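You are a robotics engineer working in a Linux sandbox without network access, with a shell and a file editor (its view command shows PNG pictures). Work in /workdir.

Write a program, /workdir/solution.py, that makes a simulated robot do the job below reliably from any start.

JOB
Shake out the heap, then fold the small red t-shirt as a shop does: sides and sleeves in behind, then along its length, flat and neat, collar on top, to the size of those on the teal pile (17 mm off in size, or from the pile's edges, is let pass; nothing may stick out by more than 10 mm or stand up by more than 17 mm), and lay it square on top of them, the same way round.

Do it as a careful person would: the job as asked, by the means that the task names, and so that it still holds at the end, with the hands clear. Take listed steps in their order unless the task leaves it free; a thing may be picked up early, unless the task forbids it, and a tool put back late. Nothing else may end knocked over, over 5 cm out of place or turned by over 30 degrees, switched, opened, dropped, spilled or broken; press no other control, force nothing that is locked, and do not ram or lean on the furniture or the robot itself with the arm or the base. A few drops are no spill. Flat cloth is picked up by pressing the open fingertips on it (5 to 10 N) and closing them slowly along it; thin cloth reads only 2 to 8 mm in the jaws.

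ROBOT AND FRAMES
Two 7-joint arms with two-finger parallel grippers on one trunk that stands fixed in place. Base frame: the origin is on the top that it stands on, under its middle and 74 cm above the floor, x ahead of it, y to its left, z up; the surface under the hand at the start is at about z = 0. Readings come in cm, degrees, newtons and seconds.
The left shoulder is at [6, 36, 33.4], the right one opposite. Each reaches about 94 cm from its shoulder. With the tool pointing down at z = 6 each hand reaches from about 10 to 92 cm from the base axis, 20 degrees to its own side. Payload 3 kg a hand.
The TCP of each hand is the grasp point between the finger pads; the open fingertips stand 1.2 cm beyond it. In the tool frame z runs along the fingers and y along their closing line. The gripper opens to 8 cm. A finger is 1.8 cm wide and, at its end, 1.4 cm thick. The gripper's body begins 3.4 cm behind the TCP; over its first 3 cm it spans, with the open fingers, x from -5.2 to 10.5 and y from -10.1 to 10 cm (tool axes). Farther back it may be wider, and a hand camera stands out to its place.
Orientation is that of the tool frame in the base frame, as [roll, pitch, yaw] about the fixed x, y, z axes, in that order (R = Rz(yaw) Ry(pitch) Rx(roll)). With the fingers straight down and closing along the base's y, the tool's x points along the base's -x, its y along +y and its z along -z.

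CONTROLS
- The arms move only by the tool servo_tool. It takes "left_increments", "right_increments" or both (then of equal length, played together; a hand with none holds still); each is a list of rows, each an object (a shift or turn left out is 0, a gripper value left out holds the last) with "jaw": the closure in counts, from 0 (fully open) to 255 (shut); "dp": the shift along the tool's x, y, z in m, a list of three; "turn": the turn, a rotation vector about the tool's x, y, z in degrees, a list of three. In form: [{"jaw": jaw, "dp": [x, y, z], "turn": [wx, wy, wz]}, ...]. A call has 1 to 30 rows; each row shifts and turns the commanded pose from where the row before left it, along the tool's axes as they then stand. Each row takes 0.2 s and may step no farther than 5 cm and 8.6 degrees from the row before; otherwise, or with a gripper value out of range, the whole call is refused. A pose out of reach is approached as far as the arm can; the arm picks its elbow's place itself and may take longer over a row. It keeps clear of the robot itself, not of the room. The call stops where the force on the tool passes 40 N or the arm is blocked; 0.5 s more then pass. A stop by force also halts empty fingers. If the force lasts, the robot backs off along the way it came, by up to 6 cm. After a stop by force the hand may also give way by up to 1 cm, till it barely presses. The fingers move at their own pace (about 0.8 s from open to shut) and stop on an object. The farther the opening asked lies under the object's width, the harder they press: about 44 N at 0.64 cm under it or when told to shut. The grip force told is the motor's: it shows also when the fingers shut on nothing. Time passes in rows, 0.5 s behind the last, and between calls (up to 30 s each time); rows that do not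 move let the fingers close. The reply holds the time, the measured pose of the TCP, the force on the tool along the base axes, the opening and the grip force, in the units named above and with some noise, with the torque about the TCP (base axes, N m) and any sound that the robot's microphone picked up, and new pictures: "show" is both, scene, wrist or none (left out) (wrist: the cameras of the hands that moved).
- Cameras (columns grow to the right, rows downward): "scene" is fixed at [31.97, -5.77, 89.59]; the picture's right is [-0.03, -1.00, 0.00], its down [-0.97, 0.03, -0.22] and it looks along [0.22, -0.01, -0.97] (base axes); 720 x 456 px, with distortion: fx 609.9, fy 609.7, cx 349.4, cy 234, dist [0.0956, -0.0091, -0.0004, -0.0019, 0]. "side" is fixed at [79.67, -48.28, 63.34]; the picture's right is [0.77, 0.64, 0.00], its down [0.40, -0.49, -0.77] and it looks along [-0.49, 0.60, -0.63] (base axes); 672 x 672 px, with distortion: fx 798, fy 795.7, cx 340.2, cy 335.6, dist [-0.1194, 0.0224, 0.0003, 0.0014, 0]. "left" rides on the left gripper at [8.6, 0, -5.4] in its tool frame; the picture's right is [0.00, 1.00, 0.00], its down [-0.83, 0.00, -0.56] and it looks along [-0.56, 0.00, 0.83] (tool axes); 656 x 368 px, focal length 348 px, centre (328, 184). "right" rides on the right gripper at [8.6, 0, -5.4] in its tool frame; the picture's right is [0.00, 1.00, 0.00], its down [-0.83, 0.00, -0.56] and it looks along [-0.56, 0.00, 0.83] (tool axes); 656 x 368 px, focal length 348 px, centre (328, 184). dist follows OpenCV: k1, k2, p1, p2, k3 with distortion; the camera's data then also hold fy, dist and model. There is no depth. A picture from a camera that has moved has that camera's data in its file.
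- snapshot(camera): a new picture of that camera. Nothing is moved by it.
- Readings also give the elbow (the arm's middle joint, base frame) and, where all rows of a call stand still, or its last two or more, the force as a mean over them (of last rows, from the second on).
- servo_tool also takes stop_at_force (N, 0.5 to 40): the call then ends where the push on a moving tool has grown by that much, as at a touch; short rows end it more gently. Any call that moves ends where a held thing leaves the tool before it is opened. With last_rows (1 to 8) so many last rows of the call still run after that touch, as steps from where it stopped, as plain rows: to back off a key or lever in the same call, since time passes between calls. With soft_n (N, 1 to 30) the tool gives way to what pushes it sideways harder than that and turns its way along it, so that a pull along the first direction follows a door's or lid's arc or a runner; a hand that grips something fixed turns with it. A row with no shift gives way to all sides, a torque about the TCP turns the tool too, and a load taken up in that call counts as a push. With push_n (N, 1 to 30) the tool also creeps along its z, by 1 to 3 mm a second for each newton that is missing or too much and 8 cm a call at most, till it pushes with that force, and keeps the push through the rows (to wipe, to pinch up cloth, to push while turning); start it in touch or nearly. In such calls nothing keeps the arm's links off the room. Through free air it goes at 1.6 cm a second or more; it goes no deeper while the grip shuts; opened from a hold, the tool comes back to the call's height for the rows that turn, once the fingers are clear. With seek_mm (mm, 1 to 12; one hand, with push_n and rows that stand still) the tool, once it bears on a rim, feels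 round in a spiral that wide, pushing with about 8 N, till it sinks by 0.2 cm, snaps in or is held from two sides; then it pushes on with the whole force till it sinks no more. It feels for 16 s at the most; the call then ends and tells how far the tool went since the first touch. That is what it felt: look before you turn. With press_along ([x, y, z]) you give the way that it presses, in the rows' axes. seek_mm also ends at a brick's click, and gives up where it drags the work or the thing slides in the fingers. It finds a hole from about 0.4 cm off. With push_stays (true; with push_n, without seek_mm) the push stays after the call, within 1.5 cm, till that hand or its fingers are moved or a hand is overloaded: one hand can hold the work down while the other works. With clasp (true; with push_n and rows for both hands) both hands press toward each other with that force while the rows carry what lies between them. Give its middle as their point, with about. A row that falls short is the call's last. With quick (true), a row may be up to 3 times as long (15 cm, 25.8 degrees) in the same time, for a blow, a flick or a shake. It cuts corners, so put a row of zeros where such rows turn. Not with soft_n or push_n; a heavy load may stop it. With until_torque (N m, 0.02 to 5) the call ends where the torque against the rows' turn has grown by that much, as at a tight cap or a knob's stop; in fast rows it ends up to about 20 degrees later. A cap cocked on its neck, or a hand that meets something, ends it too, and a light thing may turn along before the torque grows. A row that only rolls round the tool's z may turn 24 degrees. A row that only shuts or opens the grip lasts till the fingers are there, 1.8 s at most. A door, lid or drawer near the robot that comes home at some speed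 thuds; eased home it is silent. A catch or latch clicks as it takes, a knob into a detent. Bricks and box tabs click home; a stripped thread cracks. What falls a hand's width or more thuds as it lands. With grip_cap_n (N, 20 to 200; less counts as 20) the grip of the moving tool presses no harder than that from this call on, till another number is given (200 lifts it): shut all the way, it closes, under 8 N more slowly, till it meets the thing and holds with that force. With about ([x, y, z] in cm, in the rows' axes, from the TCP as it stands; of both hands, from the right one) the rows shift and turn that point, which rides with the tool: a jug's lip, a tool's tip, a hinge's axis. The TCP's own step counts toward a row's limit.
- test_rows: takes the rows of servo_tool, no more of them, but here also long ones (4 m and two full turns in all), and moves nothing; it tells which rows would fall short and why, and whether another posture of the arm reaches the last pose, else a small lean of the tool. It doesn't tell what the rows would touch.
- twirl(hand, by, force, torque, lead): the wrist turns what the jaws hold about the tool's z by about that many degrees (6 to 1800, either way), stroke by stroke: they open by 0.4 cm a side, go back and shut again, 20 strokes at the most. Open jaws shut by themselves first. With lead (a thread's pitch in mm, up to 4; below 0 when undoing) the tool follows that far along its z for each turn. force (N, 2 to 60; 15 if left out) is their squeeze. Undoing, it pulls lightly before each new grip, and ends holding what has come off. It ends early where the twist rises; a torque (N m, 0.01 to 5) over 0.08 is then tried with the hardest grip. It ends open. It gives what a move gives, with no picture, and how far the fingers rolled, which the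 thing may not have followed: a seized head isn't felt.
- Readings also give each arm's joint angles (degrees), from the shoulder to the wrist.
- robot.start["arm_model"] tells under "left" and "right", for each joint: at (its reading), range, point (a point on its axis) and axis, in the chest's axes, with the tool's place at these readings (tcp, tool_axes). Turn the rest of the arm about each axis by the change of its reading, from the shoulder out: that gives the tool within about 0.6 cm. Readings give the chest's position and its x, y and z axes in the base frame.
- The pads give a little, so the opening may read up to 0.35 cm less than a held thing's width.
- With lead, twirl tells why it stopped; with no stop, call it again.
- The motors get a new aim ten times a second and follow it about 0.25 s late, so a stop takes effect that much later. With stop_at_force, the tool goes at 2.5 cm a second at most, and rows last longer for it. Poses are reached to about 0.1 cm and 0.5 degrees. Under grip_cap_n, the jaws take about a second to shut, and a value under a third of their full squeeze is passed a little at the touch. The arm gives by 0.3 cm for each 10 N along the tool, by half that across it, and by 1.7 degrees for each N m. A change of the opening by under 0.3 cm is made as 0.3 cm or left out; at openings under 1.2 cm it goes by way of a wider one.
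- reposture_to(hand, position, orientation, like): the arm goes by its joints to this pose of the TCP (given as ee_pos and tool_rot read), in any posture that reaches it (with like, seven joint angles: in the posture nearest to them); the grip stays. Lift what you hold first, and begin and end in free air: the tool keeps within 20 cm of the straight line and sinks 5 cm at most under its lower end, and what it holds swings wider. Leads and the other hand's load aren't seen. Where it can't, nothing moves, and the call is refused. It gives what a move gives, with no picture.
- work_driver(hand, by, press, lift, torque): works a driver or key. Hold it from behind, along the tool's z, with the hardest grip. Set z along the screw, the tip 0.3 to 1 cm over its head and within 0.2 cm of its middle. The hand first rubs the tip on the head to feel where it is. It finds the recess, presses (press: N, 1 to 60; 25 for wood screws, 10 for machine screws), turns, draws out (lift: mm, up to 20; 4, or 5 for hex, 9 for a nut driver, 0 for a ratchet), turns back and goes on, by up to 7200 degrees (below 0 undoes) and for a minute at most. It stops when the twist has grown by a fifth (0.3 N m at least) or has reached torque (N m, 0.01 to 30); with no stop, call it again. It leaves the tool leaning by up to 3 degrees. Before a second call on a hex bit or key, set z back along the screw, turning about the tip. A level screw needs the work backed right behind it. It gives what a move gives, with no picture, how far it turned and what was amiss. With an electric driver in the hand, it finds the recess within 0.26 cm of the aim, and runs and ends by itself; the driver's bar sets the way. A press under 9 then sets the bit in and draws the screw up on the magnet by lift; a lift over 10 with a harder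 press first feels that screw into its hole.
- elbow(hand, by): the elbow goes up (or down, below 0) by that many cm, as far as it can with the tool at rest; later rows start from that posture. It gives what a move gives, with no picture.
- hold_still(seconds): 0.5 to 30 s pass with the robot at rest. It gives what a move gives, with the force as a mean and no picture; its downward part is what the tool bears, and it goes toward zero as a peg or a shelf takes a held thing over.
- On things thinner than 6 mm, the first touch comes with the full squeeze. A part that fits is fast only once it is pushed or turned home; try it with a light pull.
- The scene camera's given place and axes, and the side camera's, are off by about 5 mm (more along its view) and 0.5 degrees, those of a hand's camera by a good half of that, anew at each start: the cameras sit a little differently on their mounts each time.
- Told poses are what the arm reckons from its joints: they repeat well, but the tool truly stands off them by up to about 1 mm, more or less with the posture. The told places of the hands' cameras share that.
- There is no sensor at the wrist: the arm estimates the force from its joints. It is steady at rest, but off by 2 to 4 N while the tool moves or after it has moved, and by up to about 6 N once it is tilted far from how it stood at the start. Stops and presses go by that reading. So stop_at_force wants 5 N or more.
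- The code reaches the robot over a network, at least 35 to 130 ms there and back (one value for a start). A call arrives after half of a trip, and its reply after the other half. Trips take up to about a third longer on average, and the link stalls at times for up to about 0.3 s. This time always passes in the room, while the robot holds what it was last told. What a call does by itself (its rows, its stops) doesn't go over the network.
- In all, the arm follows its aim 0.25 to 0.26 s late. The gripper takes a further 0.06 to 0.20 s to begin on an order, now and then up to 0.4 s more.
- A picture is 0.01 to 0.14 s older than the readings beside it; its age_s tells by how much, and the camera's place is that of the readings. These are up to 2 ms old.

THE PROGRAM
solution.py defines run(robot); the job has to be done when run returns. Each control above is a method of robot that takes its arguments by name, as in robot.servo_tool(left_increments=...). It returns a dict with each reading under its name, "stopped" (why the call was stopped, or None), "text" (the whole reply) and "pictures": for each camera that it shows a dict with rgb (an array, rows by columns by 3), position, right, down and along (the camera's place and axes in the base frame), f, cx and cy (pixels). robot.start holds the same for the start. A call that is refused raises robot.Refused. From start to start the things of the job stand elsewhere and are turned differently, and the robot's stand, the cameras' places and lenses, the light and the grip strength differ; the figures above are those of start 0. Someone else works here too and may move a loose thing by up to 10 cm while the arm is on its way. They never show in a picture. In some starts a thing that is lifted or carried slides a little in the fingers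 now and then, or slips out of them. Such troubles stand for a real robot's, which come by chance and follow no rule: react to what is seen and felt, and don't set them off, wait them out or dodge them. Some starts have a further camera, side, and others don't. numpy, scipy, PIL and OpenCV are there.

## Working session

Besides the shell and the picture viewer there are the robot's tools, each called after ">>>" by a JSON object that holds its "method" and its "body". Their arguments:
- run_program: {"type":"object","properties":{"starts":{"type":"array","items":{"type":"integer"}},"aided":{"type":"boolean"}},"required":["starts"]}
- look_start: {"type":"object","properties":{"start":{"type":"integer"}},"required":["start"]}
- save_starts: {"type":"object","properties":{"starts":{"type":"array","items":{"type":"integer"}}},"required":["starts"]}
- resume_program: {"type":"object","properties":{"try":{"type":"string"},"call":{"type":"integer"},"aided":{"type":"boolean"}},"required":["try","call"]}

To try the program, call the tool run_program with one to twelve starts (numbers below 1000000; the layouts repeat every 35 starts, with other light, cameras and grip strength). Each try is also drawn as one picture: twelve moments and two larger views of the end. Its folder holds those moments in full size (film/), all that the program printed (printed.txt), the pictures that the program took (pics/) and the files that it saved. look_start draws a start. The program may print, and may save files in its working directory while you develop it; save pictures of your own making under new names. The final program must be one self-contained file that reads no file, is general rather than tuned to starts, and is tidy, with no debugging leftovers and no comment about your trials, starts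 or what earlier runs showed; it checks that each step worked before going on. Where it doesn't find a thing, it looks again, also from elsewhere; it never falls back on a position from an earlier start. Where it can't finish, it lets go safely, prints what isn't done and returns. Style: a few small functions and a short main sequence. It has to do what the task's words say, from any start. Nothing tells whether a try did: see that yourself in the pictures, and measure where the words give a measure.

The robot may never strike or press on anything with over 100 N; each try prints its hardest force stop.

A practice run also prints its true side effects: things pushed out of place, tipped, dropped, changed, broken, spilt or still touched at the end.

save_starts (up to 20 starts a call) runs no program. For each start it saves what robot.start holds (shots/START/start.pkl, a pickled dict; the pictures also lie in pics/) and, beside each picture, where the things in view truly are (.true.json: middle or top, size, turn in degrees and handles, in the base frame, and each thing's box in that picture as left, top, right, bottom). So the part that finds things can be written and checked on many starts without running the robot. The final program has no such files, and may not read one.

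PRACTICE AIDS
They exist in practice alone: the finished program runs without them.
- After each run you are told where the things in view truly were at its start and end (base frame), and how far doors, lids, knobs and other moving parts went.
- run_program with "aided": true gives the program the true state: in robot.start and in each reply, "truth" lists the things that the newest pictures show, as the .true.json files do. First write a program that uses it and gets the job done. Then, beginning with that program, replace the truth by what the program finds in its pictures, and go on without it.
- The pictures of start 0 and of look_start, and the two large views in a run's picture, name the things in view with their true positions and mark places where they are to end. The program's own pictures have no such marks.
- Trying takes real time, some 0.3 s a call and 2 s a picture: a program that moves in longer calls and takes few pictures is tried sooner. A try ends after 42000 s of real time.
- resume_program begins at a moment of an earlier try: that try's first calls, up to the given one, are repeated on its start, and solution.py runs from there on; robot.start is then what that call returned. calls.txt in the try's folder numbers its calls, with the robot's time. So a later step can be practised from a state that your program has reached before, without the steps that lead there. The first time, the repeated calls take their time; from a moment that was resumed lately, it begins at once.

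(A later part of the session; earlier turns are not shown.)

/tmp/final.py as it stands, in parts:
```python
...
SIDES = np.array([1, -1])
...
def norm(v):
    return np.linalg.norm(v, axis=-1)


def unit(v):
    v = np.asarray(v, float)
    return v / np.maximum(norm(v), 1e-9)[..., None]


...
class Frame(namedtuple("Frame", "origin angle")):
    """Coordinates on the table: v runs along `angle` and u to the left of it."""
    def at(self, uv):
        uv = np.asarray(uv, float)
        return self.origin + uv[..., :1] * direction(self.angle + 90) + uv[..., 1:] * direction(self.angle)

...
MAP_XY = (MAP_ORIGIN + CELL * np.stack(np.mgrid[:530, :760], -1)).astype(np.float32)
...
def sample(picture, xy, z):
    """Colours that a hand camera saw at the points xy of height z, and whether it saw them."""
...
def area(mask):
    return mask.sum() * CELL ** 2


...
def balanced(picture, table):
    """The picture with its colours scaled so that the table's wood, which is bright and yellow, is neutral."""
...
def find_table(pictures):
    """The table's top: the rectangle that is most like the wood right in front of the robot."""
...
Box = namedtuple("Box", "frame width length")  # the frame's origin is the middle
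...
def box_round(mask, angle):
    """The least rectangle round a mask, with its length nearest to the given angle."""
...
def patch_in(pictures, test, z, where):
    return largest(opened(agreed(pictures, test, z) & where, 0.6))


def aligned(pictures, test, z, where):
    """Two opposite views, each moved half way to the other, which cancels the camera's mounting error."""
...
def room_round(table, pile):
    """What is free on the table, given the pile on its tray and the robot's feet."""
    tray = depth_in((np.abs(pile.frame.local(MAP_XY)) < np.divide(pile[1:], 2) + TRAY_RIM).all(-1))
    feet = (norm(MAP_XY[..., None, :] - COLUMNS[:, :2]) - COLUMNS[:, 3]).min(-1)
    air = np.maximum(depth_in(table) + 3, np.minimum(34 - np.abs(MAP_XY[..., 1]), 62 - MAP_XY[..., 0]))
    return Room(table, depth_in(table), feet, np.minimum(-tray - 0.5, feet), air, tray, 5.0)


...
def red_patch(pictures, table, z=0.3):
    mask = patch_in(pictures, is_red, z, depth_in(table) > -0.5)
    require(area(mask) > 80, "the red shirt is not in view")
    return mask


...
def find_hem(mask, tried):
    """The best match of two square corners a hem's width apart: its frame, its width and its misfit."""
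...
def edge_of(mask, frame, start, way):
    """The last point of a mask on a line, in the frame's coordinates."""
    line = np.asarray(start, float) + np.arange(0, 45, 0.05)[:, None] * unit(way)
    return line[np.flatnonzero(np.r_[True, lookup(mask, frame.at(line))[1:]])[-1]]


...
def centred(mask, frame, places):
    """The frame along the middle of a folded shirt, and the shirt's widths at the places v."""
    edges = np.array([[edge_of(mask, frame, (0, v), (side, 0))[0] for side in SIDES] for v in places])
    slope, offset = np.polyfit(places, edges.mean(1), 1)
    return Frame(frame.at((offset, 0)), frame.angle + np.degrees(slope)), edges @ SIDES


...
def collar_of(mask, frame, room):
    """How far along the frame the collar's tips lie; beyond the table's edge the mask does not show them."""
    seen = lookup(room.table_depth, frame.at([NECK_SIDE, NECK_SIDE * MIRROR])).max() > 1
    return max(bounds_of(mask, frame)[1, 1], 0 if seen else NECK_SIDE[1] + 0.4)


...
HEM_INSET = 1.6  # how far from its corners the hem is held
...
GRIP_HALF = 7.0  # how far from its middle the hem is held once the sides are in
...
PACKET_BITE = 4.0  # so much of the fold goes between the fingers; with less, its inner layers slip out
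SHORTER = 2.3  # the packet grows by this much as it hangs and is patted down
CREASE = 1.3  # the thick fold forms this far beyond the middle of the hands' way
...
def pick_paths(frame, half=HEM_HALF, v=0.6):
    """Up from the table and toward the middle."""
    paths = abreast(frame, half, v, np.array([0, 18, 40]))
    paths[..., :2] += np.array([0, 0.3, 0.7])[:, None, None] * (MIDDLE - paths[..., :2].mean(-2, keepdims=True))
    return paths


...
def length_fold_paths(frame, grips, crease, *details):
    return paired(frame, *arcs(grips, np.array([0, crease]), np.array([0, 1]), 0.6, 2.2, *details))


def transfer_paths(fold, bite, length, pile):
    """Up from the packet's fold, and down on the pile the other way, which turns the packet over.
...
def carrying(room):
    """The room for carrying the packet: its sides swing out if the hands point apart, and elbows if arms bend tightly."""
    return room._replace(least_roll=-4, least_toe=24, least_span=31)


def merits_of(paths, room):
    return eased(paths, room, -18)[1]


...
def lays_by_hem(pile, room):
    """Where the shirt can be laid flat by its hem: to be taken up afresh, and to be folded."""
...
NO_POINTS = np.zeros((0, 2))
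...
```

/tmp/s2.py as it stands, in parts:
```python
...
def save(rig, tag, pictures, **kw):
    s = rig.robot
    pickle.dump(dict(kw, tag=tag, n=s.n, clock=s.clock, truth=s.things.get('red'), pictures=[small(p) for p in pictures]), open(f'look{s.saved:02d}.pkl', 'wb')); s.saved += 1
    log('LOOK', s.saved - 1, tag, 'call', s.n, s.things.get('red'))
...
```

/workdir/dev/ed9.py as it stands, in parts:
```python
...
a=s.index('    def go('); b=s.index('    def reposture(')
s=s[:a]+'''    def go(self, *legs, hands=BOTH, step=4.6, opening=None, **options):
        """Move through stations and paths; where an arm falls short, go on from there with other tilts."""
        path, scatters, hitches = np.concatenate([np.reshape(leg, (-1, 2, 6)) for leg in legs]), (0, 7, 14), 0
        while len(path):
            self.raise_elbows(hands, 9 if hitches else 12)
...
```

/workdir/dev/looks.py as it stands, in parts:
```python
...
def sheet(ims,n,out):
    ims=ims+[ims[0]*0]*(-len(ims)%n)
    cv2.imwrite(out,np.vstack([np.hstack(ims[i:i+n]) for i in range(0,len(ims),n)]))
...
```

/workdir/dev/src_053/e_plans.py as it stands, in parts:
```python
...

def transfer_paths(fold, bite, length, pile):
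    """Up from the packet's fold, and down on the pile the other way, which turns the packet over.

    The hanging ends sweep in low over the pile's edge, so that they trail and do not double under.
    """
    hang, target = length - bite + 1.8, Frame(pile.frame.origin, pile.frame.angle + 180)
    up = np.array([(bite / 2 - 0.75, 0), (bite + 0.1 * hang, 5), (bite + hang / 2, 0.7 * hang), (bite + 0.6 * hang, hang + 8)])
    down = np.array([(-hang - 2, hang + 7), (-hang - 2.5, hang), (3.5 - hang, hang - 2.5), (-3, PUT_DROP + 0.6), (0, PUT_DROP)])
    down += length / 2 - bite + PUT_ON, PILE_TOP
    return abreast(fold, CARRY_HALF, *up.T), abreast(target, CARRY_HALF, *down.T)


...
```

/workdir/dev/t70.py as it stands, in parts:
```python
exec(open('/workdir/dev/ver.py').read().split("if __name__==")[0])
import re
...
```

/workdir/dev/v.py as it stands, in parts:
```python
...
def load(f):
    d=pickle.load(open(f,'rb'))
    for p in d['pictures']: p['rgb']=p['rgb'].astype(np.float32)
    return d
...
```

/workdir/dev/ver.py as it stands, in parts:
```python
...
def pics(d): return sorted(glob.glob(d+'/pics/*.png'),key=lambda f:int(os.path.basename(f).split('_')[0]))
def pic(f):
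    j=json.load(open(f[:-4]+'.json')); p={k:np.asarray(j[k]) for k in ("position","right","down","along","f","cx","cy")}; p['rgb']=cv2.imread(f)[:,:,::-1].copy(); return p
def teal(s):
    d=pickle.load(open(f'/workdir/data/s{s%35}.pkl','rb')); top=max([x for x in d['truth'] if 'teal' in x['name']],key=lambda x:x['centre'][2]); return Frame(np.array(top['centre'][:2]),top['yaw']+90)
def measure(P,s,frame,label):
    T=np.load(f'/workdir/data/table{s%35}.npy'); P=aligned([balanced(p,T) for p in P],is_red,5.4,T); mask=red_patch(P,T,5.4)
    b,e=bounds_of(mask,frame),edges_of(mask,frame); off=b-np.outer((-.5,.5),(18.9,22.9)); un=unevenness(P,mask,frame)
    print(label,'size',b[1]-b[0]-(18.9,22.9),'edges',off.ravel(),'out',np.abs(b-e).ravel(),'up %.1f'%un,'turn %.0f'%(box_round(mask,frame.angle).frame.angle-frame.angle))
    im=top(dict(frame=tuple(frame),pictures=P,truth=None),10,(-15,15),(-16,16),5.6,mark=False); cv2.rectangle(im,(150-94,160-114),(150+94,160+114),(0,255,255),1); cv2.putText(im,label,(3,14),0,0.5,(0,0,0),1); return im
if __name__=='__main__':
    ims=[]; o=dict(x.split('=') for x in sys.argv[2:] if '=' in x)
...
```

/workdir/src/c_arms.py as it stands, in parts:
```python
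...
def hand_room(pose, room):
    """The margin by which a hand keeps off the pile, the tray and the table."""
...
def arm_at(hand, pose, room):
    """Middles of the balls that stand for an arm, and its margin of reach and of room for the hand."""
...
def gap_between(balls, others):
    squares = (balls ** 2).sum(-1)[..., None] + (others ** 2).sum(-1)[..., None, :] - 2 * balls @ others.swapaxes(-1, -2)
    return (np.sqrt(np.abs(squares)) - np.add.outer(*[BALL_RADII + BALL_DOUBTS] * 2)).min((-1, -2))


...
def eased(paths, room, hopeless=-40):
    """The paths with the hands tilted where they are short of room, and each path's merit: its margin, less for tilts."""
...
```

```bash
cd /workdir && python dev/ver.py 053 368=35.1,17.6,142 366=31.8,16.3,131 354=25.8,16.4,167 && cp viz/a.jpg viz/ver053.jpg; python - <<'E'
from PIL import Image
Image.open('/workdir/viz/ver053.jpg').save('/workdir/viz/ver053.png')
E
```

```text
350 size [-0.1 -0.5] edges [-0.6 -0.1 -0.7 -0.5] out [0.2 0.1 0.1 0.8] up 0.7 turn -0
351 size [ 0.7 -1. ] edges [-0.1  0.4  0.6 -0.5] out [0.4 0.2 0.3 1. ] up 0.3 turn -0
352 size [-0.6 -0.1] edges [ 0.1 -0.3 -0.6 -0.4] out [0.3 0.2 0.1 0.7] up 0.7 turn 3
353 size [-1.  -0.9] edges [ 0.9 -0.5 -0.1 -1.4] out [0.1 0.3 0.5 0.6] up 0.9 turn -0
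354 size [-1.2 -0.3] edges [1.2 0.4 0.  0.2] out [0.3 0.1 0.3 0.8] up 0.5 turn -1
356 size [-0.3  0. ] edges [-0.2  0.1 -0.4  0.1] out [0.4 0.2 0.1 0.8] up 0.8 turn -2
357 size [-0.9 -0.1] edges [ 0.  -0.4 -0.9 -0.5] out [0.4 0.1 0.3 0.8] up 0.4 turn -2
358 size [-0.6 -1.1] edges [ 0.1 -0.5 -0.5 -1.6] out [0.1 0.1 0.2 0.6] up 0.5 turn 0
359 size [ 0.9 -0.3] edges [-0.5 -0.7  0.4 -1. ] out [0.5 0.2 0.  0.9] up 0.6 turn -3
366 size [-0.2  0.2] edges [ 0.2 -0.2 -0.1  0.1] out [0.1 0.4 0.  0.7] up 0.6 turn -1
368 size [ 1.4 -0.2] edges [-0.9 -1.   0.5 -1.2] out [0.8 0.2 0.5 1.3] up 0.9 turn -4
```

View /workdir/runs/053_start355/film.png

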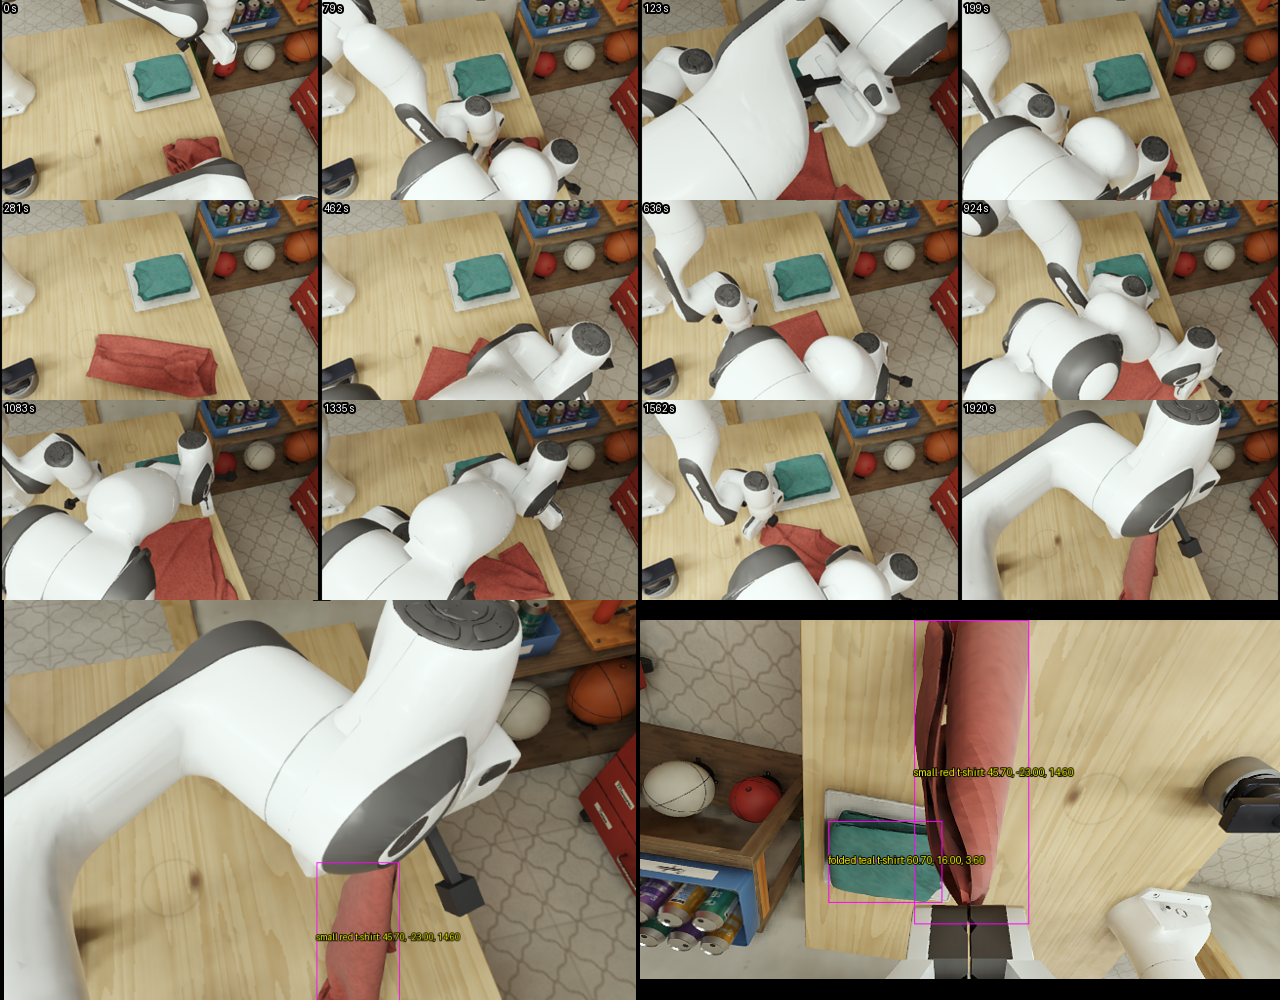

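View /workdir/viz/ver053.png

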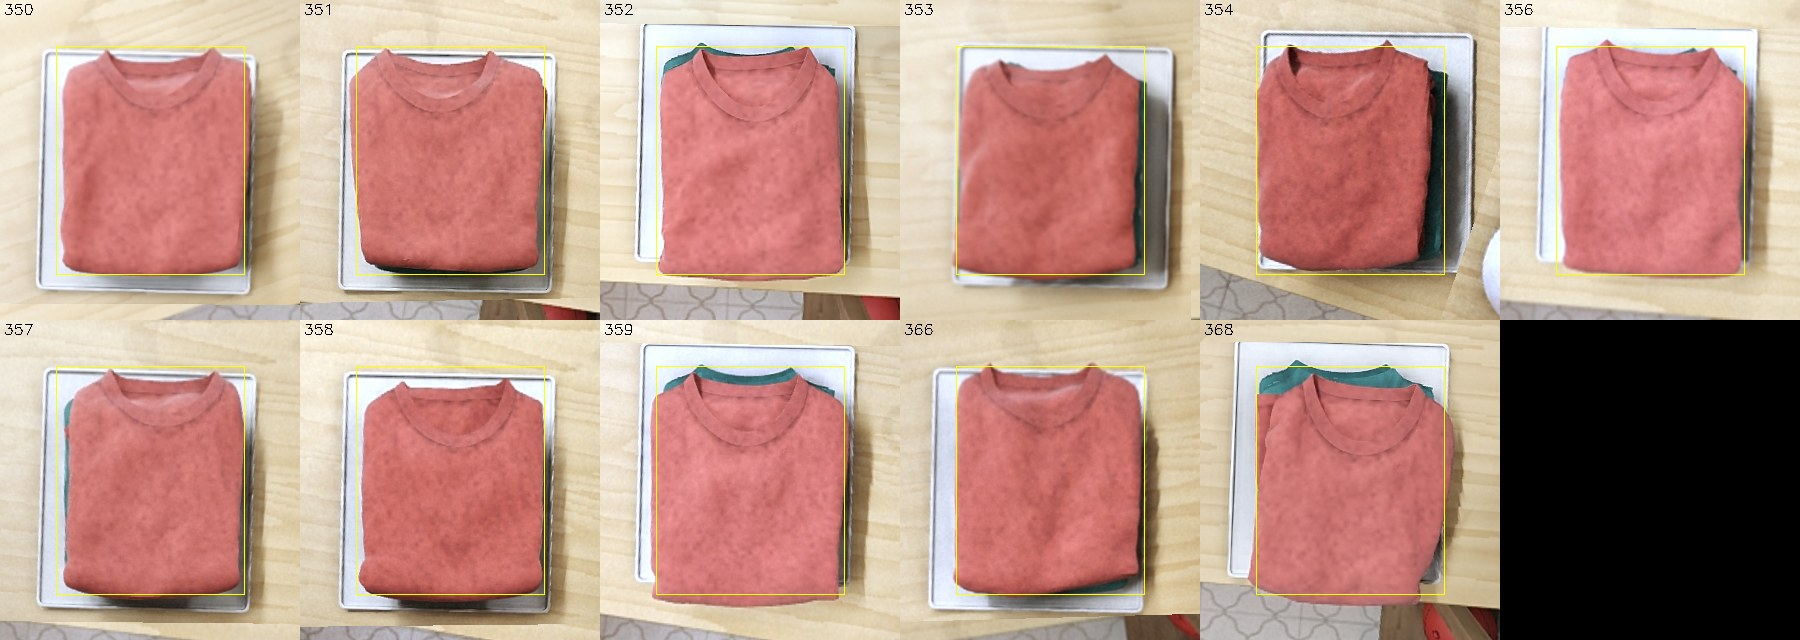

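```bash
cd /workdir && d=runs/053_start355; awk '{print $1, $2, $4}' $d/calls.txt | awk '{c=substr($3,1,3); if(c!=p){printf "%s%s(%d)%s", (NR>1?" ":""), $1, $2, c}; p=c} END{print ""}' | fold -w 4000 | sed 's/ [0-9]*([0-9]*)tes//g' | cut -c1-9000; ls $d/pics/*.png | wc -l; ls $d/film
```

```text
1(2)rep 3(4)sna 5(5)rep 7(7)sna 9(9)rep 11(10)sna 13(14)rep 15(16)sna 16(21)rep 17(21)sna 18(25)rep 20(28)sna 21(34)rep 22(34)sna 23(59)rep 26(62)ser 28(64)ser 35(82)ser 37(84)ser 39(91)ser 42(101)ser 47(105)ser 49(106)ser 50(108)rep 52(113)sna 54(114)rep 56(116)sna 58(117)rep 60(119)sna 62(122)rep 65(128)ser 67(130)ser 73(139)ser 75(144)ser 77(145)ser 80(154)ser 83(158)ser 84(161)rep 86(163)sna 87(169)rep 88(169)sna 89(171)rep 90(171)sna 91(176)rep 92(176)sna 93(179)rep 96(185)ser 98(186)ser 104(199)ser 107(203)ser 108(205)rep 110(207)sna 111(213)rep 112(213)sna 113(219)rep 116(224)ser 122(234)ser 125(239)ser 126(242)rep 128(245)sna 129(250)rep 130(250)sna 131(252)rep 135(263)sna 137(264)rep 139(266)sna 141(268)rep 143(270)sna 145(272)rep 147(275)sna 148(281)rep 149(281)sna 150(305)rep 153(309)ser 155(311)ser 162(327)ser 164(329)ser 166(331)ser 169(339)ser 172(343)ser 173(345)rep 175(350)sna 177(351)rep 179(353)sna 181(354)rep 183(356)sna 185(359)rep 191(373)sna 193(374)rep 195(376)sna 197(377)rep 199(379)sna 201(382)rep 203(385)sna 204(390)rep 205(390)sna 206(413)rep 209(419)ser 216(441)ser 218(444)ser 220(445)ser 223(454)ser 228(456)ser 230(458)ser 231(462)rep 234(469)sna 236(471)rep 238(472)sna 240(474)rep 242(476)sna 244(479)rep 248(490)ser 250(492)ser 257(509)ser 259(513)ser 261(514)ser 264(524)ser 269(526)ser 271(528)ser 272(531)rep 275(539)sna 277(541)rep 279(542)sna 281(544)rep 283(545)sna 285(549)rep 288(554)ser 290(556)ser 297(569)ser 299(572)ser 301(573)ser 304(584)ser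 307(587)ser 308(591)rep 311(598)sna 313(600)rep 315(601)sna 317(603)rep 319(605)sna 321(607)rep 323(609)sna 325(610)rep 327(612)sna 329(614)rep 331(615)sna 333(618)rep 336(623)ser 338(625)ser 345(639)ser 347(642)ser 348(644)elb 350(646)ser 353(655)ser 358(657)ser 360(658)ser 361(662)rep 364(669)sna 366(671)rep 368(672)sna 370(674)rep 372(676)sna 374(679)rep 378(689)ser 385(708)ser 387(710)ser 389(712)ser 392(722)ser 395(726)ser 396(729)rep 399(736)sna 401(738)rep 403(739)sna 405(741)rep 407(743)sna 409(746)rep 411(748)sna 412(754)rep 413(754)sna 414(756)rep 417(761)ser 419(763)ser 426(785)ser 428(788)ser 430(790)ser 433(800)ser 436(804)ser 437(807)rep 440(815)sna 442(816)rep 444(818)sna 446(819)rep 448(821)sna 450(825)rep 452(827)sna 453(832)rep 454(832)sna 455(835)rep 459(842)ser 461(844)ser 468(857)ser 470(858)ser 472(861)ser 475(869)ser 478(873)ser 479(876)rep 482(884)sna 484(886)rep 486(887)sna 488(889)rep 490(890)sna 492(893)rep 495(897)ser 497(899)ser 503(909)ser 505(912)ser 506(914)elb 508(915)ser 511(923)ser 514(928)ser 515(930)rep 517(933)sna 518(939)rep 519(939)sna 520(943)rep 522(947)sna 523(951)rep 525(954)sna 526(957)rep 529(962)sna 531(964)rep 533(965)sna 535(967)rep 537(969)sna 539(972)rep 542(976)ser 544(978)ser 550(988)ser 552(992)ser 554(993)ser 557(1001)ser 560(1006)ser 561(1009)rep 563(1011)sna 564(1017)rep 565(1017)sna 566(1020)rep 567(1020)sna 568(1024)rep
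 569(1024)sna 570(1026)rep 574(1033)sna 576(1035)rep 578(1037)sna 580(1039)rep 582(1040)sna 584(1043)rep 586(1046)sna 587(1051)rep 588(1052)sna 589(1080)rep 592(1084)ser 594(1086)ser 600(1096)ser 602(1102)ser 604(1103)ser 607(1113)ser 610(1117)ser 611(1120)rep 614(1127)sna 615(1133)rep 616(1133)sna 617(1135)rep 618(1135)sna 619(1139)rep 620(1140)sna 621(1144)rep 624(1148)ser 626(1150)ser 632(1159)ser 635(1163)ser 636(1166)rep 638(1168)sna 639(1173)rep 640(1173)sna 641(1179)rep 644(1184)ser 650(1194)ser 653(1198)ser 654(1201)rep 656(1203)sna 657(1209)rep 658(1209)sna 659(1212)rep 663(1222)sna 665(1224)rep 667(1225)sna 669(1227)rep 671(1228)sna 673(1231)rep 675(1234)sna 676(1239)rep 677(1240)sna 678(1264)rep 681(1268)ser 688(1287)ser 690(1288)ser 692(1291)ser 695(1299)ser 700(1304)ser 702(1305)ser 703(1309)rep 706(1316)sna 708(1318)rep 710(1319)sna 712(1321)rep 714(1323)sna 716(1326)rep 720(1336)ser 722(1338)ser 729(1360)ser 731(1364)ser 733(1366)ser 736(1374)ser 741(1377)ser 743(1378)ser 744(1381)rep 747(1389)sna 749(1391)rep 751(1392)sna 753(1394)rep 755(1395)sna 757(1399)rep 760(1404)ser 762(1406)ser 769(1424)ser 771(1428)ser 772(1429)elb 774(1430)ser 777(1439)ser 782(1442)ser 784(1443)ser 785(1446)rep 788(1453)sna 790(1455)rep 792(1456)sna 794(1458)rep 796(1460)sna 798(1462)rep 800(1464)sna 802(1465)rep 804(1467)sna 806(1469)rep 808(1470)sna 810(1473)rep 813(1479)ser 815(1480)ser 822(1499)ser 824(1503)ser 825(1505)elb 827(1506)ser 830(1515)ser 835(1517)ser 837(1518)ser 838(1522)rep 841(1529)sna 843(1531)rep 845(1533)sna 847(1534)rep 849(1536)sna 851(1539)rep 854(1545)ser 856(1547)ser 863(1564)ser 865(1568)ser 867(1569)ser 870(1578)ser 875(1582)ser 877(1583)ser 878(1586)rep 881(1594)sna 883(1595)rep 885(1597)sna 887(1599)rep 889(1601)sna 891(1604)rep 894(1610)ser 896(1612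)ser 902(1621)ser 904(1626)ser 906(1627)ser 909(1636)ser 912(1641)ser 913(1644)rep 918(1654)sna 920(1655)rep 922(1657)sna 924(1658)rep 926(1660)sna 928(1664)rep 930(1666)sna 931(1671)rep 933(1674)sna 934(1676)rep 938(1685)sna 940(1686)rep 942(1688)sna 944(1689)rep 946(1691)sna 948(1695)rep 950(1697)sna 951(1701)rep 953(1704)sna 954(1707)rep 958(1715)sna 960(1717)rep 962(1718)sna 964(1721)rep 966(1722)sna 968(1726)rep 970(1728)sna 971(1732)rep 973(1735)sna 974(1738)rep 978(1747)sna 980(1749)rep 982(1750)sna 984(1752)rep 986(1754)sna 988(1757)rep 990(1760)sna 991(1763)rep 993(1767)sna 994(1770)rep 998(1778)sna 1000(1779)rep 1002(1781)sna 1004(1782)rep 1006(1784)sna 1008(1788)rep 1010(1790)sna 1011(1794)rep 1013(1798)sna 1014(1801)rep 1015(1801)sna 1016(1807)rep 1017(1807)sna 1018(1832)rep 1030(1866)sna 1032(1868)rep 1034(1869)sna 1036(1871)rep 1038(1873)sna 1040(1876)rep 1042(1878)sna 1043(1882)rep 1045(1885)sna 1046(1888)rep 1050(1896)sna 1052(1898)rep 1054(1899)sna 1056(1901)rep 1058(1903)sna 1060(1906)rep 1062(1908)sna 1063(1912)rep 1065(1915)sna 1066(1918)rep
234
00_0s.png
01_79s.png
02_123s.png
03_199s.png
04_281s.png
05_462s.png
06_636s.png
07_924s.png
08_1083s.png
09_1335s.png
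10_1562s.png
11_1920s.png
```

```bash
cd /workdir && ls runs/053_start355/pics | grep png | sort -n | head -60 | tr '\n' ' '; cat > dev/t75.py <<'E'
exec(open('/workdir/dev/ver.py').read().split("if __name__==")[0])
d='/workdir/runs/053_start355'; F=pics(d); F=[f for f in F if not os.path.basename(f).startswith('000')]
T=np.load('data/table5.npy'); P=[pic(f) for f in F[:6]]; t=find_table(P)
print(area(t),area(T),area(t^T))
B=[balanced(p,t) for p in P]
im=np.zeros(MAP_XY.shape[:2]+(3,)); w=np.zeros(MAP_XY.shape[:2])
for p in B:
    c,s=sample(p,MAP_XY,0); im+=c*s[...,None]; w+=s
im=np.clip(im/np.maximum(w,1)[...,None]*(215,200,170),0,255).astype(np.uint8)[:,:,::-1].copy()
teal_=patch_in(B,is_teal,3.5,t); room=room_round(t,box_round(teal_,0)); print(box_round(teal_,0))
for m,c in ((T,(0,255,0)),(t,(0,0,255)),(room.tray_depth>0,(255,0,0))): cv2.drawContours(im,cv2.findContours(m.astype(np.uint8),0,1)[0],-1,c,1)
cv2.imwrite('viz/t355.png',im[::-1,::-1])
E
python dev/t75.py
```

```text
000_left.png 000_right.png 000_scene.png 000_side.png 003_left.png 004_right.png 008_left.png 009_right.png 012_left.png 013_right.png 017_right.png 020_right.png 024_left.png 027_left.png 064_left.png 065_right.png 069_left.png 070_right.png 073_left.png 074_right.png 104_right.png 107_right.png 109_right.png 111_right.png 132_right.png 135_right.png 153_right.png 156_right.png 161_left.png 162_right.png 166_left.png 167_right.png 170_left.png 171_right.png 174_left.png 177_left.png 206_left.png 207_right.png 210_left.png 211_right.png 214_left.png 215_right.png 223_left.png 224_right.png 227_left.png 228_right.png 231_left.png 232_right.png 236_left.png 238_left.png 270_left.png 271_right.png 274_left.png 275_right.png 278_left.png 279_right.png 313_left.png 314_right.png 318_left.png 319_right.png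 9167.000000000002 9091.880000000001 202.88000000000005
Box(frame=Frame(origin=array([60.7, 16.2]), angle=np.float64(-12.0)), width=np.float64(18.128333340750647), length=np.float64(21.98057201575679))
```

View /workdir/viz/t355.png

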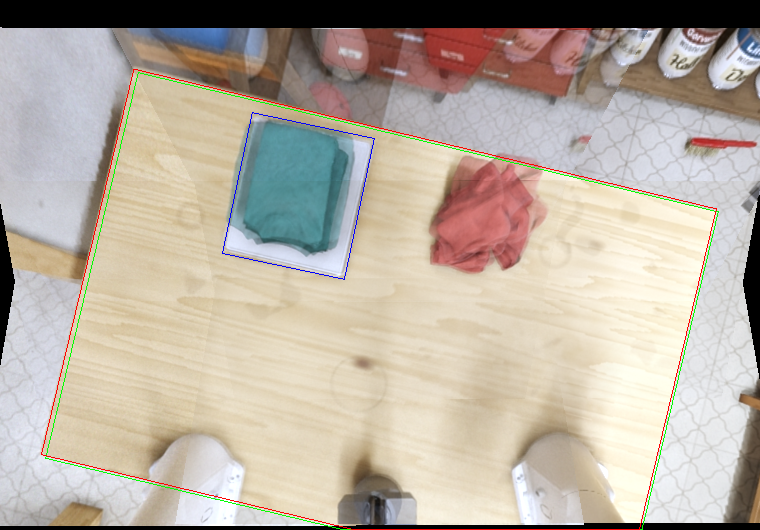

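```bash
cd /workdir && cat > dev/t76.py <<'E'
"""the looks of a try in order: surveys and opposite views"""
exec(open('/workdir/dev/ver.py').read().split("if __name__==")[0])
def groups(d):
    F=[f for f in pics(d) if not os.path.basename(f).startswith('000')]; i=0
    while i<len(F)-1:
        n=6 if F[i][-8:]!=F[i+1][-8:] and all(('left' in f)==(k%2==0) for k,f in enumerate(F[i:i+6])) else 2 if F[i][-8:]==F[i+1][-8:] else 1
        if n>1: yield F[i:i+n]
        i+=n
def mosaic(B):
    im=np.zeros(MAP_XY[::2,::2].shape[:2]+(3,)); w=np.zeros(im.shape[:2])-1e9
    for p in B:
        c,s=sample(p,MAP_XY[::2,::2],0.3); q=np.where(s,-norm(MAP_XY[::2,::2]-p['position'][:2]),-1e8); m=q>w; im[m]=c[m]*s[m][:,None]; w[m]=q[m]
    return np.clip(im*(215,200,170),0,255).astype(np.uint8)[205:15:-1,330:60:-1,::-1].copy()
if __name__=='__main__':
    d='/workdir/runs/'+sys.argv[1]; s=int(d.split('start')[1]); T=np.load(f'data/table{s%35}.npy'); ims=[]
    for G in list(groups(d))[:int(sys.argv[2])]:
        B=[balanced(pic(f),T) for f in G]; im=mosaic(B); label=os.path.basename(G[0])[:-4]+' %d'%len(G)
        if len(G)==6:
            try: m=red_patch(B,T); label+=' mf %.1f'%find_hem(m,NO_POINTS)[2]
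            except Trouble: pass
        elif not 56<B[0]['position'][2]<63: continue
        cv2.putText(im,label,(3,184),0,0.5,(255,0,0),1); ims.append(im)
    sheet(ims,7)
E
time python dev/t76.py 053_start355 52; python -c "
from PIL import Image
Image.open('/workdir/viz/a.jpg').save('/workdir/viz/looks355.png')"
```

```text
real	0m7.720s
user	0m7.120s
sys	0m0.649s
```

View /workdir/viz/looks355.png

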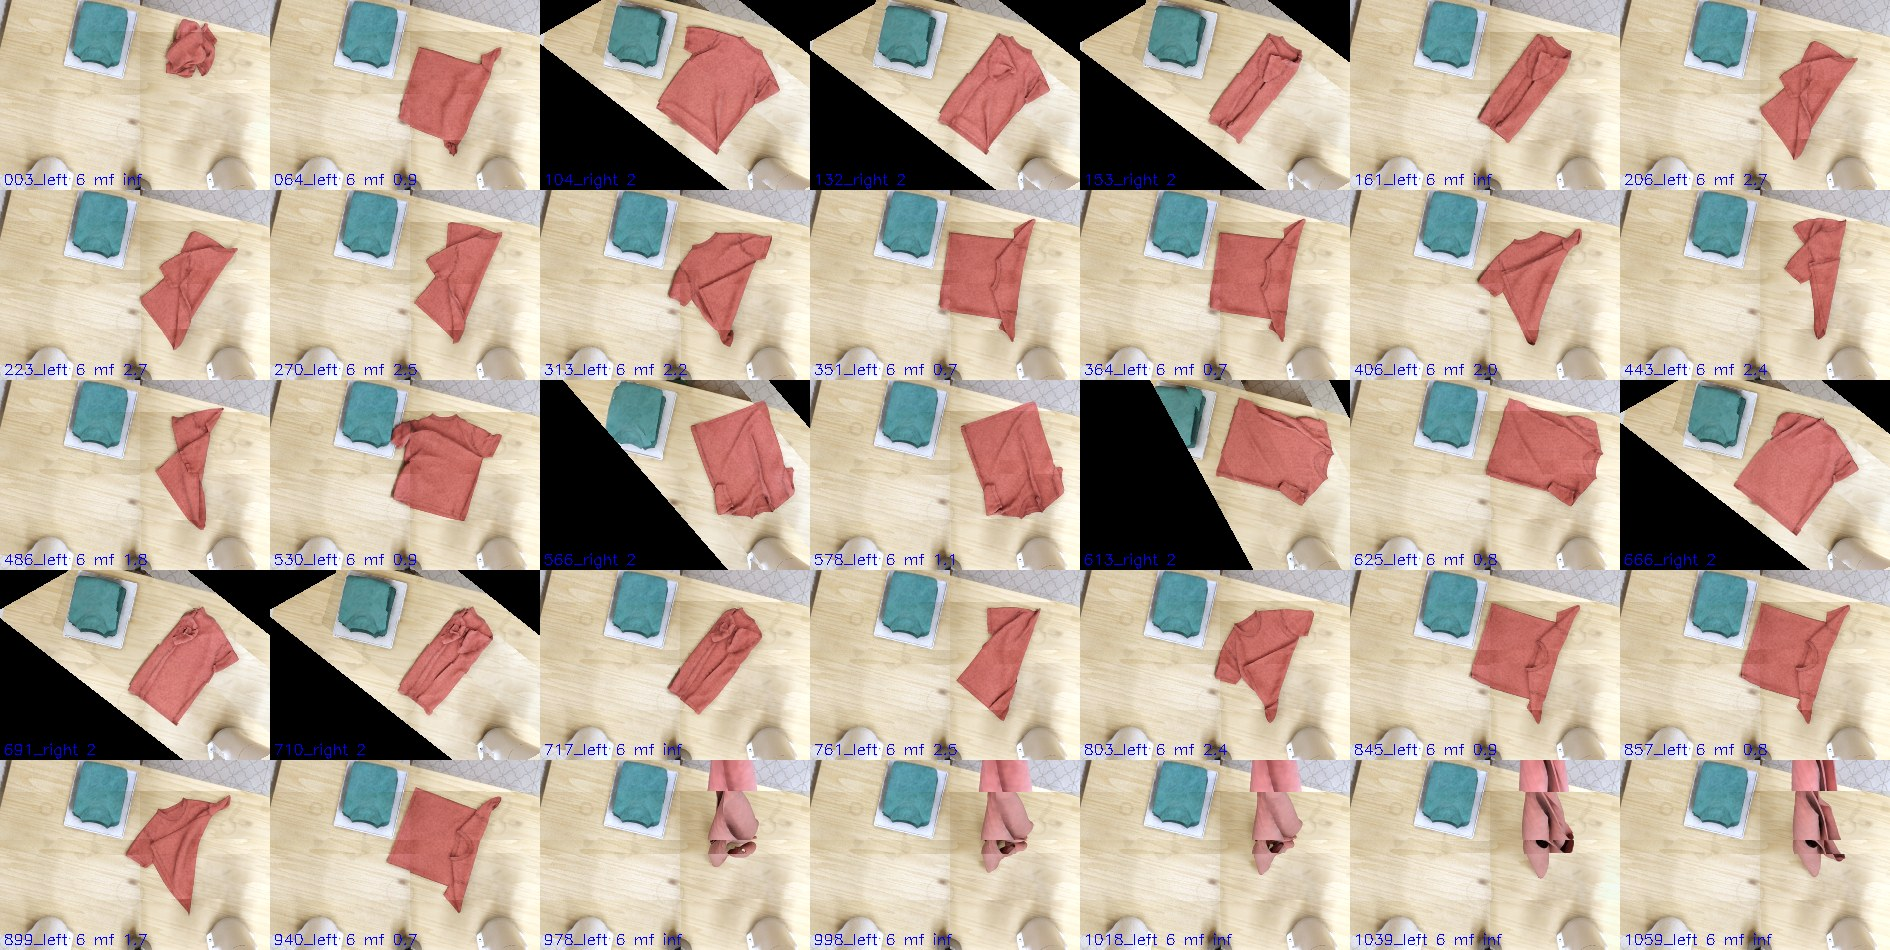

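```bash
cd /workdir && cat > dev/t77.py <<'E'
exec(open('/workdir/dev/t76.py').read().rsplit("if __name__==",1)[0])
d='/workdir/runs/053_start355'; T=np.load('data/table5.npy'); G={int(os.path.basename(g[0]).split('_')[0]):g for g in groups(d)}
B=lambda n:[balanced(pic(f),T) for f in G[n]]
room=room_round(T,box_round(patch_in(B(3),is_teal,3.5,T),0)); pile=Box(teal(355),18.4,22.4)
def parts(path,room):
    for st in path:
        (l,lm),(r,rm)=(arm_at(h,st[h],room) for h in BOTH); print('   ',st.round().tolist(),'L %.1f R %.1f gap %.1f unx %.1f hand %.1f %.1f'%(lm,rm,gap_between(l,r),5+20*unit(st[0,:2]-st[1,:2])[1],hand_room(st[0],room),hand_room(st[1],room)))
for k in range(2):
    r,f=lays_by_hem(pile,room); print([(round(l.merit,1),l.frame.origin.round(),round(l.frame.angle),l.way) for l in f])
for n in (153,710):
    P=aligned(B(n),is_red,0.5,T); mask=red_patch(P,T,0.5); box=box_round(mask,-35); frame=Frame(box.frame.at((0,-box.length/2)),box.frame.angle); print(n,frame,box[1:])
    frame,_=centred(mask,frame,np.arange(4,38,3)); bite=2.4
    grips = np.array([edge_of(mask, frame, (side * GRIP_HALF, 10), (0, -1)) + (0, bite) for side in SIDES]); end = collar_of(mask, frame, room); crease = end - pile.length + SHORTER
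    paths,m=eased(length_fold_paths(frame, grips, crease - CREASE, 9, bite + 1.2),room); print(grips.ravel(),m); parts(paths[m.argmax()],room)
    fold=Frame(frame.at((0,crease)),frame.angle); print('transfer',merits_of(np.concatenate(transfer_paths(fold, PACKET_BITE, end-crease, pile), 1), carrying(room)))
for n in (351,845):
    hem,w,mf=find_hem(red_patch(B(n),T),NO_POINTS); paths,m=eased(pick_paths(hem,w/2-HEM_INSET),room); print(n,hem,m); parts(paths[m.argmax()],room)
E
time python dev/t77.py
```

```text
[(np.float64(-0.8), array([24., -2.]), -37, 0), (np.float64(-4.3), array([24., 16.]), -68, 1)]
[(np.float64(-0.8), array([24., -2.]), -38, 0), (np.float64(-4.9), array([21., 18.]), -65, 1)]
153 Frame(origin=array([23.5, -0.9]), angle=np.float64(-37.0)) (np.float64(17.952373938910405), np.float64(44.68680699365885))
[ 7.   2.3 -7.   2.3] [ -3.4 -11.6]
    [[28.0, 4.0, 0.0, -127.0, 0.0, 0.0], [20.0, -7.0, 0.0, 53.0, -3.0, -4.0]] L 8.9 R 2.4 gap 1.8 unx 21.0 hand 10.0 13.3
    [[31.0, 2.0, 7.0, -127.0, -6.0, -8.0], [22.0, -9.0, 7.0, 53.0, -20.0, -3.0]] L 9.8 R 4.1 gap 3.3 unx 21.0 hand 12.6 21.9
    [[35.0, -0.0, 11.0, -127.0, -6.0, -8.0], [26.0, -12.0, 11.0, 53.0, -20.0, -3.0]] L 12.3 R 4.7 gap 2.3 unx 21.0 hand 21.1 24.8
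    [[40.0, -4.0, 14.0, -127.0, 4.0, -9.0], [32.0, -16.0, 14.0, 53.0, -6.0, -8.0]] L 15.0 R 2.9 gap 2.3 unx 21.0 hand 29.3 35.6
    [[46.0, -9.0, 15.0, -127.0, 3.0, -20.0], [38.0, -20.0, 15.0, 53.0, -10.0, 1.0]] L 18.1 R 6.5 gap 3.8 unx 21.0 hand 31.1 35.9
    [[53.0, -14.0, 14.0, -127.0, -6.0, -8.0], [44.0, -25.0, 14.0, 53.0, 0.0, 0.0]] L 13.6 R 7.6 gap 2.1 unx 21.0 hand 30.8 38.6
    [[58.0, -18.0, 11.0, -127.0, -12.0, -16.0], [50.0, -29.0, 11.0, 53.0, 0.0, 0.0]] L 6.8 R 13.6 gap 3.9 unx 21.0 hand 18.8 30.4
    [[62.0, -21.0, 7.0, -127.0, -1.0, -32.0], [53.0, -32.0, 7.0, 53.0, 0.0, 0.0]] L 4.8 R 9.3 gap 3.4 unx 21.0 hand 14.5 31.2
    [[63.0, -22.0, 2.0, -127.0, -12.0, -16.0], [55.0, -33.0, 2.0, 53.0, 0.0, 0.0]] L -3.1 R 7.9 gap 1.8 unx 21.0 hand 8.5 24.0
    [[66.0, -24.0, 7.0, -127.0, 18.0, -26.0], [58.0, -35.0, 7.0, 53.0, 0.0, 0.0]] L 2.8 R 4.1 gap 2.0 unx 21.0 hand 16.8 33.6
transfer [ -0.4 -15.2]
710 Frame(origin=array([23.2, -1.1]), angle=np.float64(-38.0)) (np.float64(18.65216284602857), np.float64(44.48196636458804))
[ 7.   2.5 -7.   2.2] [ -2.8 -11.6]
    [[28.0, 4.0, 0.0, -128.0, 0.0, 0.0], [19.0, -7.0, 0.0, 52.0, -3.0, -4.0]] L 9.0 R 1.8 gap 1.8 unx 20.6 hand 10.1 13.3
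    [[31.0, 2.0, 7.0, -128.0, -6.0, -8.0], [22.0, -9.0, 7.0, 52.0, -20.0, -3.0]] L 10.2 R 3.1 gap 3.4 unx 20.6 hand 12.3 22.6
    [[34.0, -1.0, 11.0, -128.0, -6.0, -8.0], [25.0, -12.0, 11.0, 52.0, -20.0, -3.0]] L 12.1 R 3.5 gap 2.4 unx 20.7 hand 20.7 25.3
    [[39.0, -5.0, 14.0, -128.0, 4.0, -9.0], [31.0, -16.0, 14.0, 52.0, -6.0, -8.0]] L 14.7 R 1.6 gap 2.4 unx 20.7 hand 28.7 35.5
    [[46.0, -10.0, 15.0, -128.0, -6.0, -8.0], [37.0, -21.0, 15.0, 52.0, -10.0, 1.0]] L 17.8 R 5.0 gap 1.5 unx 20.8 hand 31.5 35.8
    [[52.0, -15.0, 14.0, -128.0, -6.0, -8.0], [43.0, -26.0, 14.0, 52.0, 0.0, 0.0]] L 14.4 R 6.0 gap 2.1 unx 20.9 hand 32.3 38.4
    [[57.0, -19.0, 11.0, -128.0, -12.0, -16.0], [49.0, -30.0, 11.0, 52.0, 0.0, 0.0]] L 7.6 R 12.4 gap 3.9 unx 21.0 hand 18.4 30.3
    [[61.0, -21.0, 7.0, -128.0, -1.0, -32.0], [52.0, -33.0, 7.0, 52.0, 0.0, 0.0]] L 5.9 R 10.3 gap 3.4 unx 21.0 hand 15.3 31.8
    [[62.0, -22.0, 2.0, -128.0, -12.0, -16.0], [53.0, -34.0, 2.0, 52.0, 0.0, 0.0]] L -2.5 R 8.9 gap 1.7 unx 21.0 hand 8.5 24.0
    [[65.0, -25.0, 7.0, -128.0, 18.0, -26.0], [57.0, -36.0, 7.0, 52.0, 0.0, 0.0]] L 3.7 R 5.1 gap 2.2 unx 21.0 hand 17.7 34.2
transfer [ -0.4 -15.2]
351 Frame(origin=array([43.9,  2. ]), angle=np.float64(-96.52567831447209)) [-8.4 -8.2]
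    [[30.0, 3.0, 0.0, -7.0, 5.0, -1.0], [57.0, -0.0, 0.0, 173.0, 0.0, 0.0]] L 10.2 R -8.1 gap 3.6 unx 7.3 hand 11.3 -8.1
    [[31.0, 3.0, 18.0, -7.0, 10.0, -1.0], [58.0, -1.0, 18.0, 173.0, 0.0, 0.0]] L 7.5 R 10.5 gap 3.5 unx 7.3 hand 42.0 42.0
    [[32.0, 2.0, 40.0, -7.0, 4.0, -9.0], [59.0, -1.0, 40.0, 173.0, 0.0, 0.0]] L 3.4 R 9.4 gap 2.5 unx 7.3 hand 108.0 108.0
845 Frame(origin=array([47.9,  3.2]), angle=np.float64(-106.64060943497459)) [-8.5 -8.2]
    [[35.0, 7.0, 0.0, -17.0, 0.0, 0.0], [61.0, -1.0, 0.0, 163.0, 0.0, 0.0]] L 6.3 R -8.1 gap 2.3 unx 10.7 hand 6.3 -8.1
    [[34.0, 6.0, 18.0, -17.0, 0.0, 0.0], [60.0, -2.0, 18.0, 163.0, 0.0, 0.0]] L 10.6 R 7.7 gap 1.5 unx 10.7 hand 42.0 42.0
    [[33.0, 5.0, 40.0, -17.0, 10.0, -3.0], [60.0, -3.0, 40.0, 163.0, 0.0, 0.0]] L 2.6 R 8.1 gap 4.5 unx 10.7 hand 108.0 108.0
real	0m31.856s
user	0m31.509s
sys	0m0.426s
```

```bash
cd /workdir && for r in 052_start331 052_start334 053_start366; do python dev/t76.py $r 34 && cp viz/a.jpg viz/l_$r.jpg; done; python -c "
import cv2,numpy as np
I=[cv2.imread('/workdir/viz/l_%s.jpg'%r) for r in ('052_start331','052_start334','053_start366')]
cv2.imwrite('/workdir/viz/looks3.png',np.vstack([np.pad(i[:380],((0,6),(0,1890-i.shape[1]),(0,0))) for i in I]))"
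```

```text
(no output)
```

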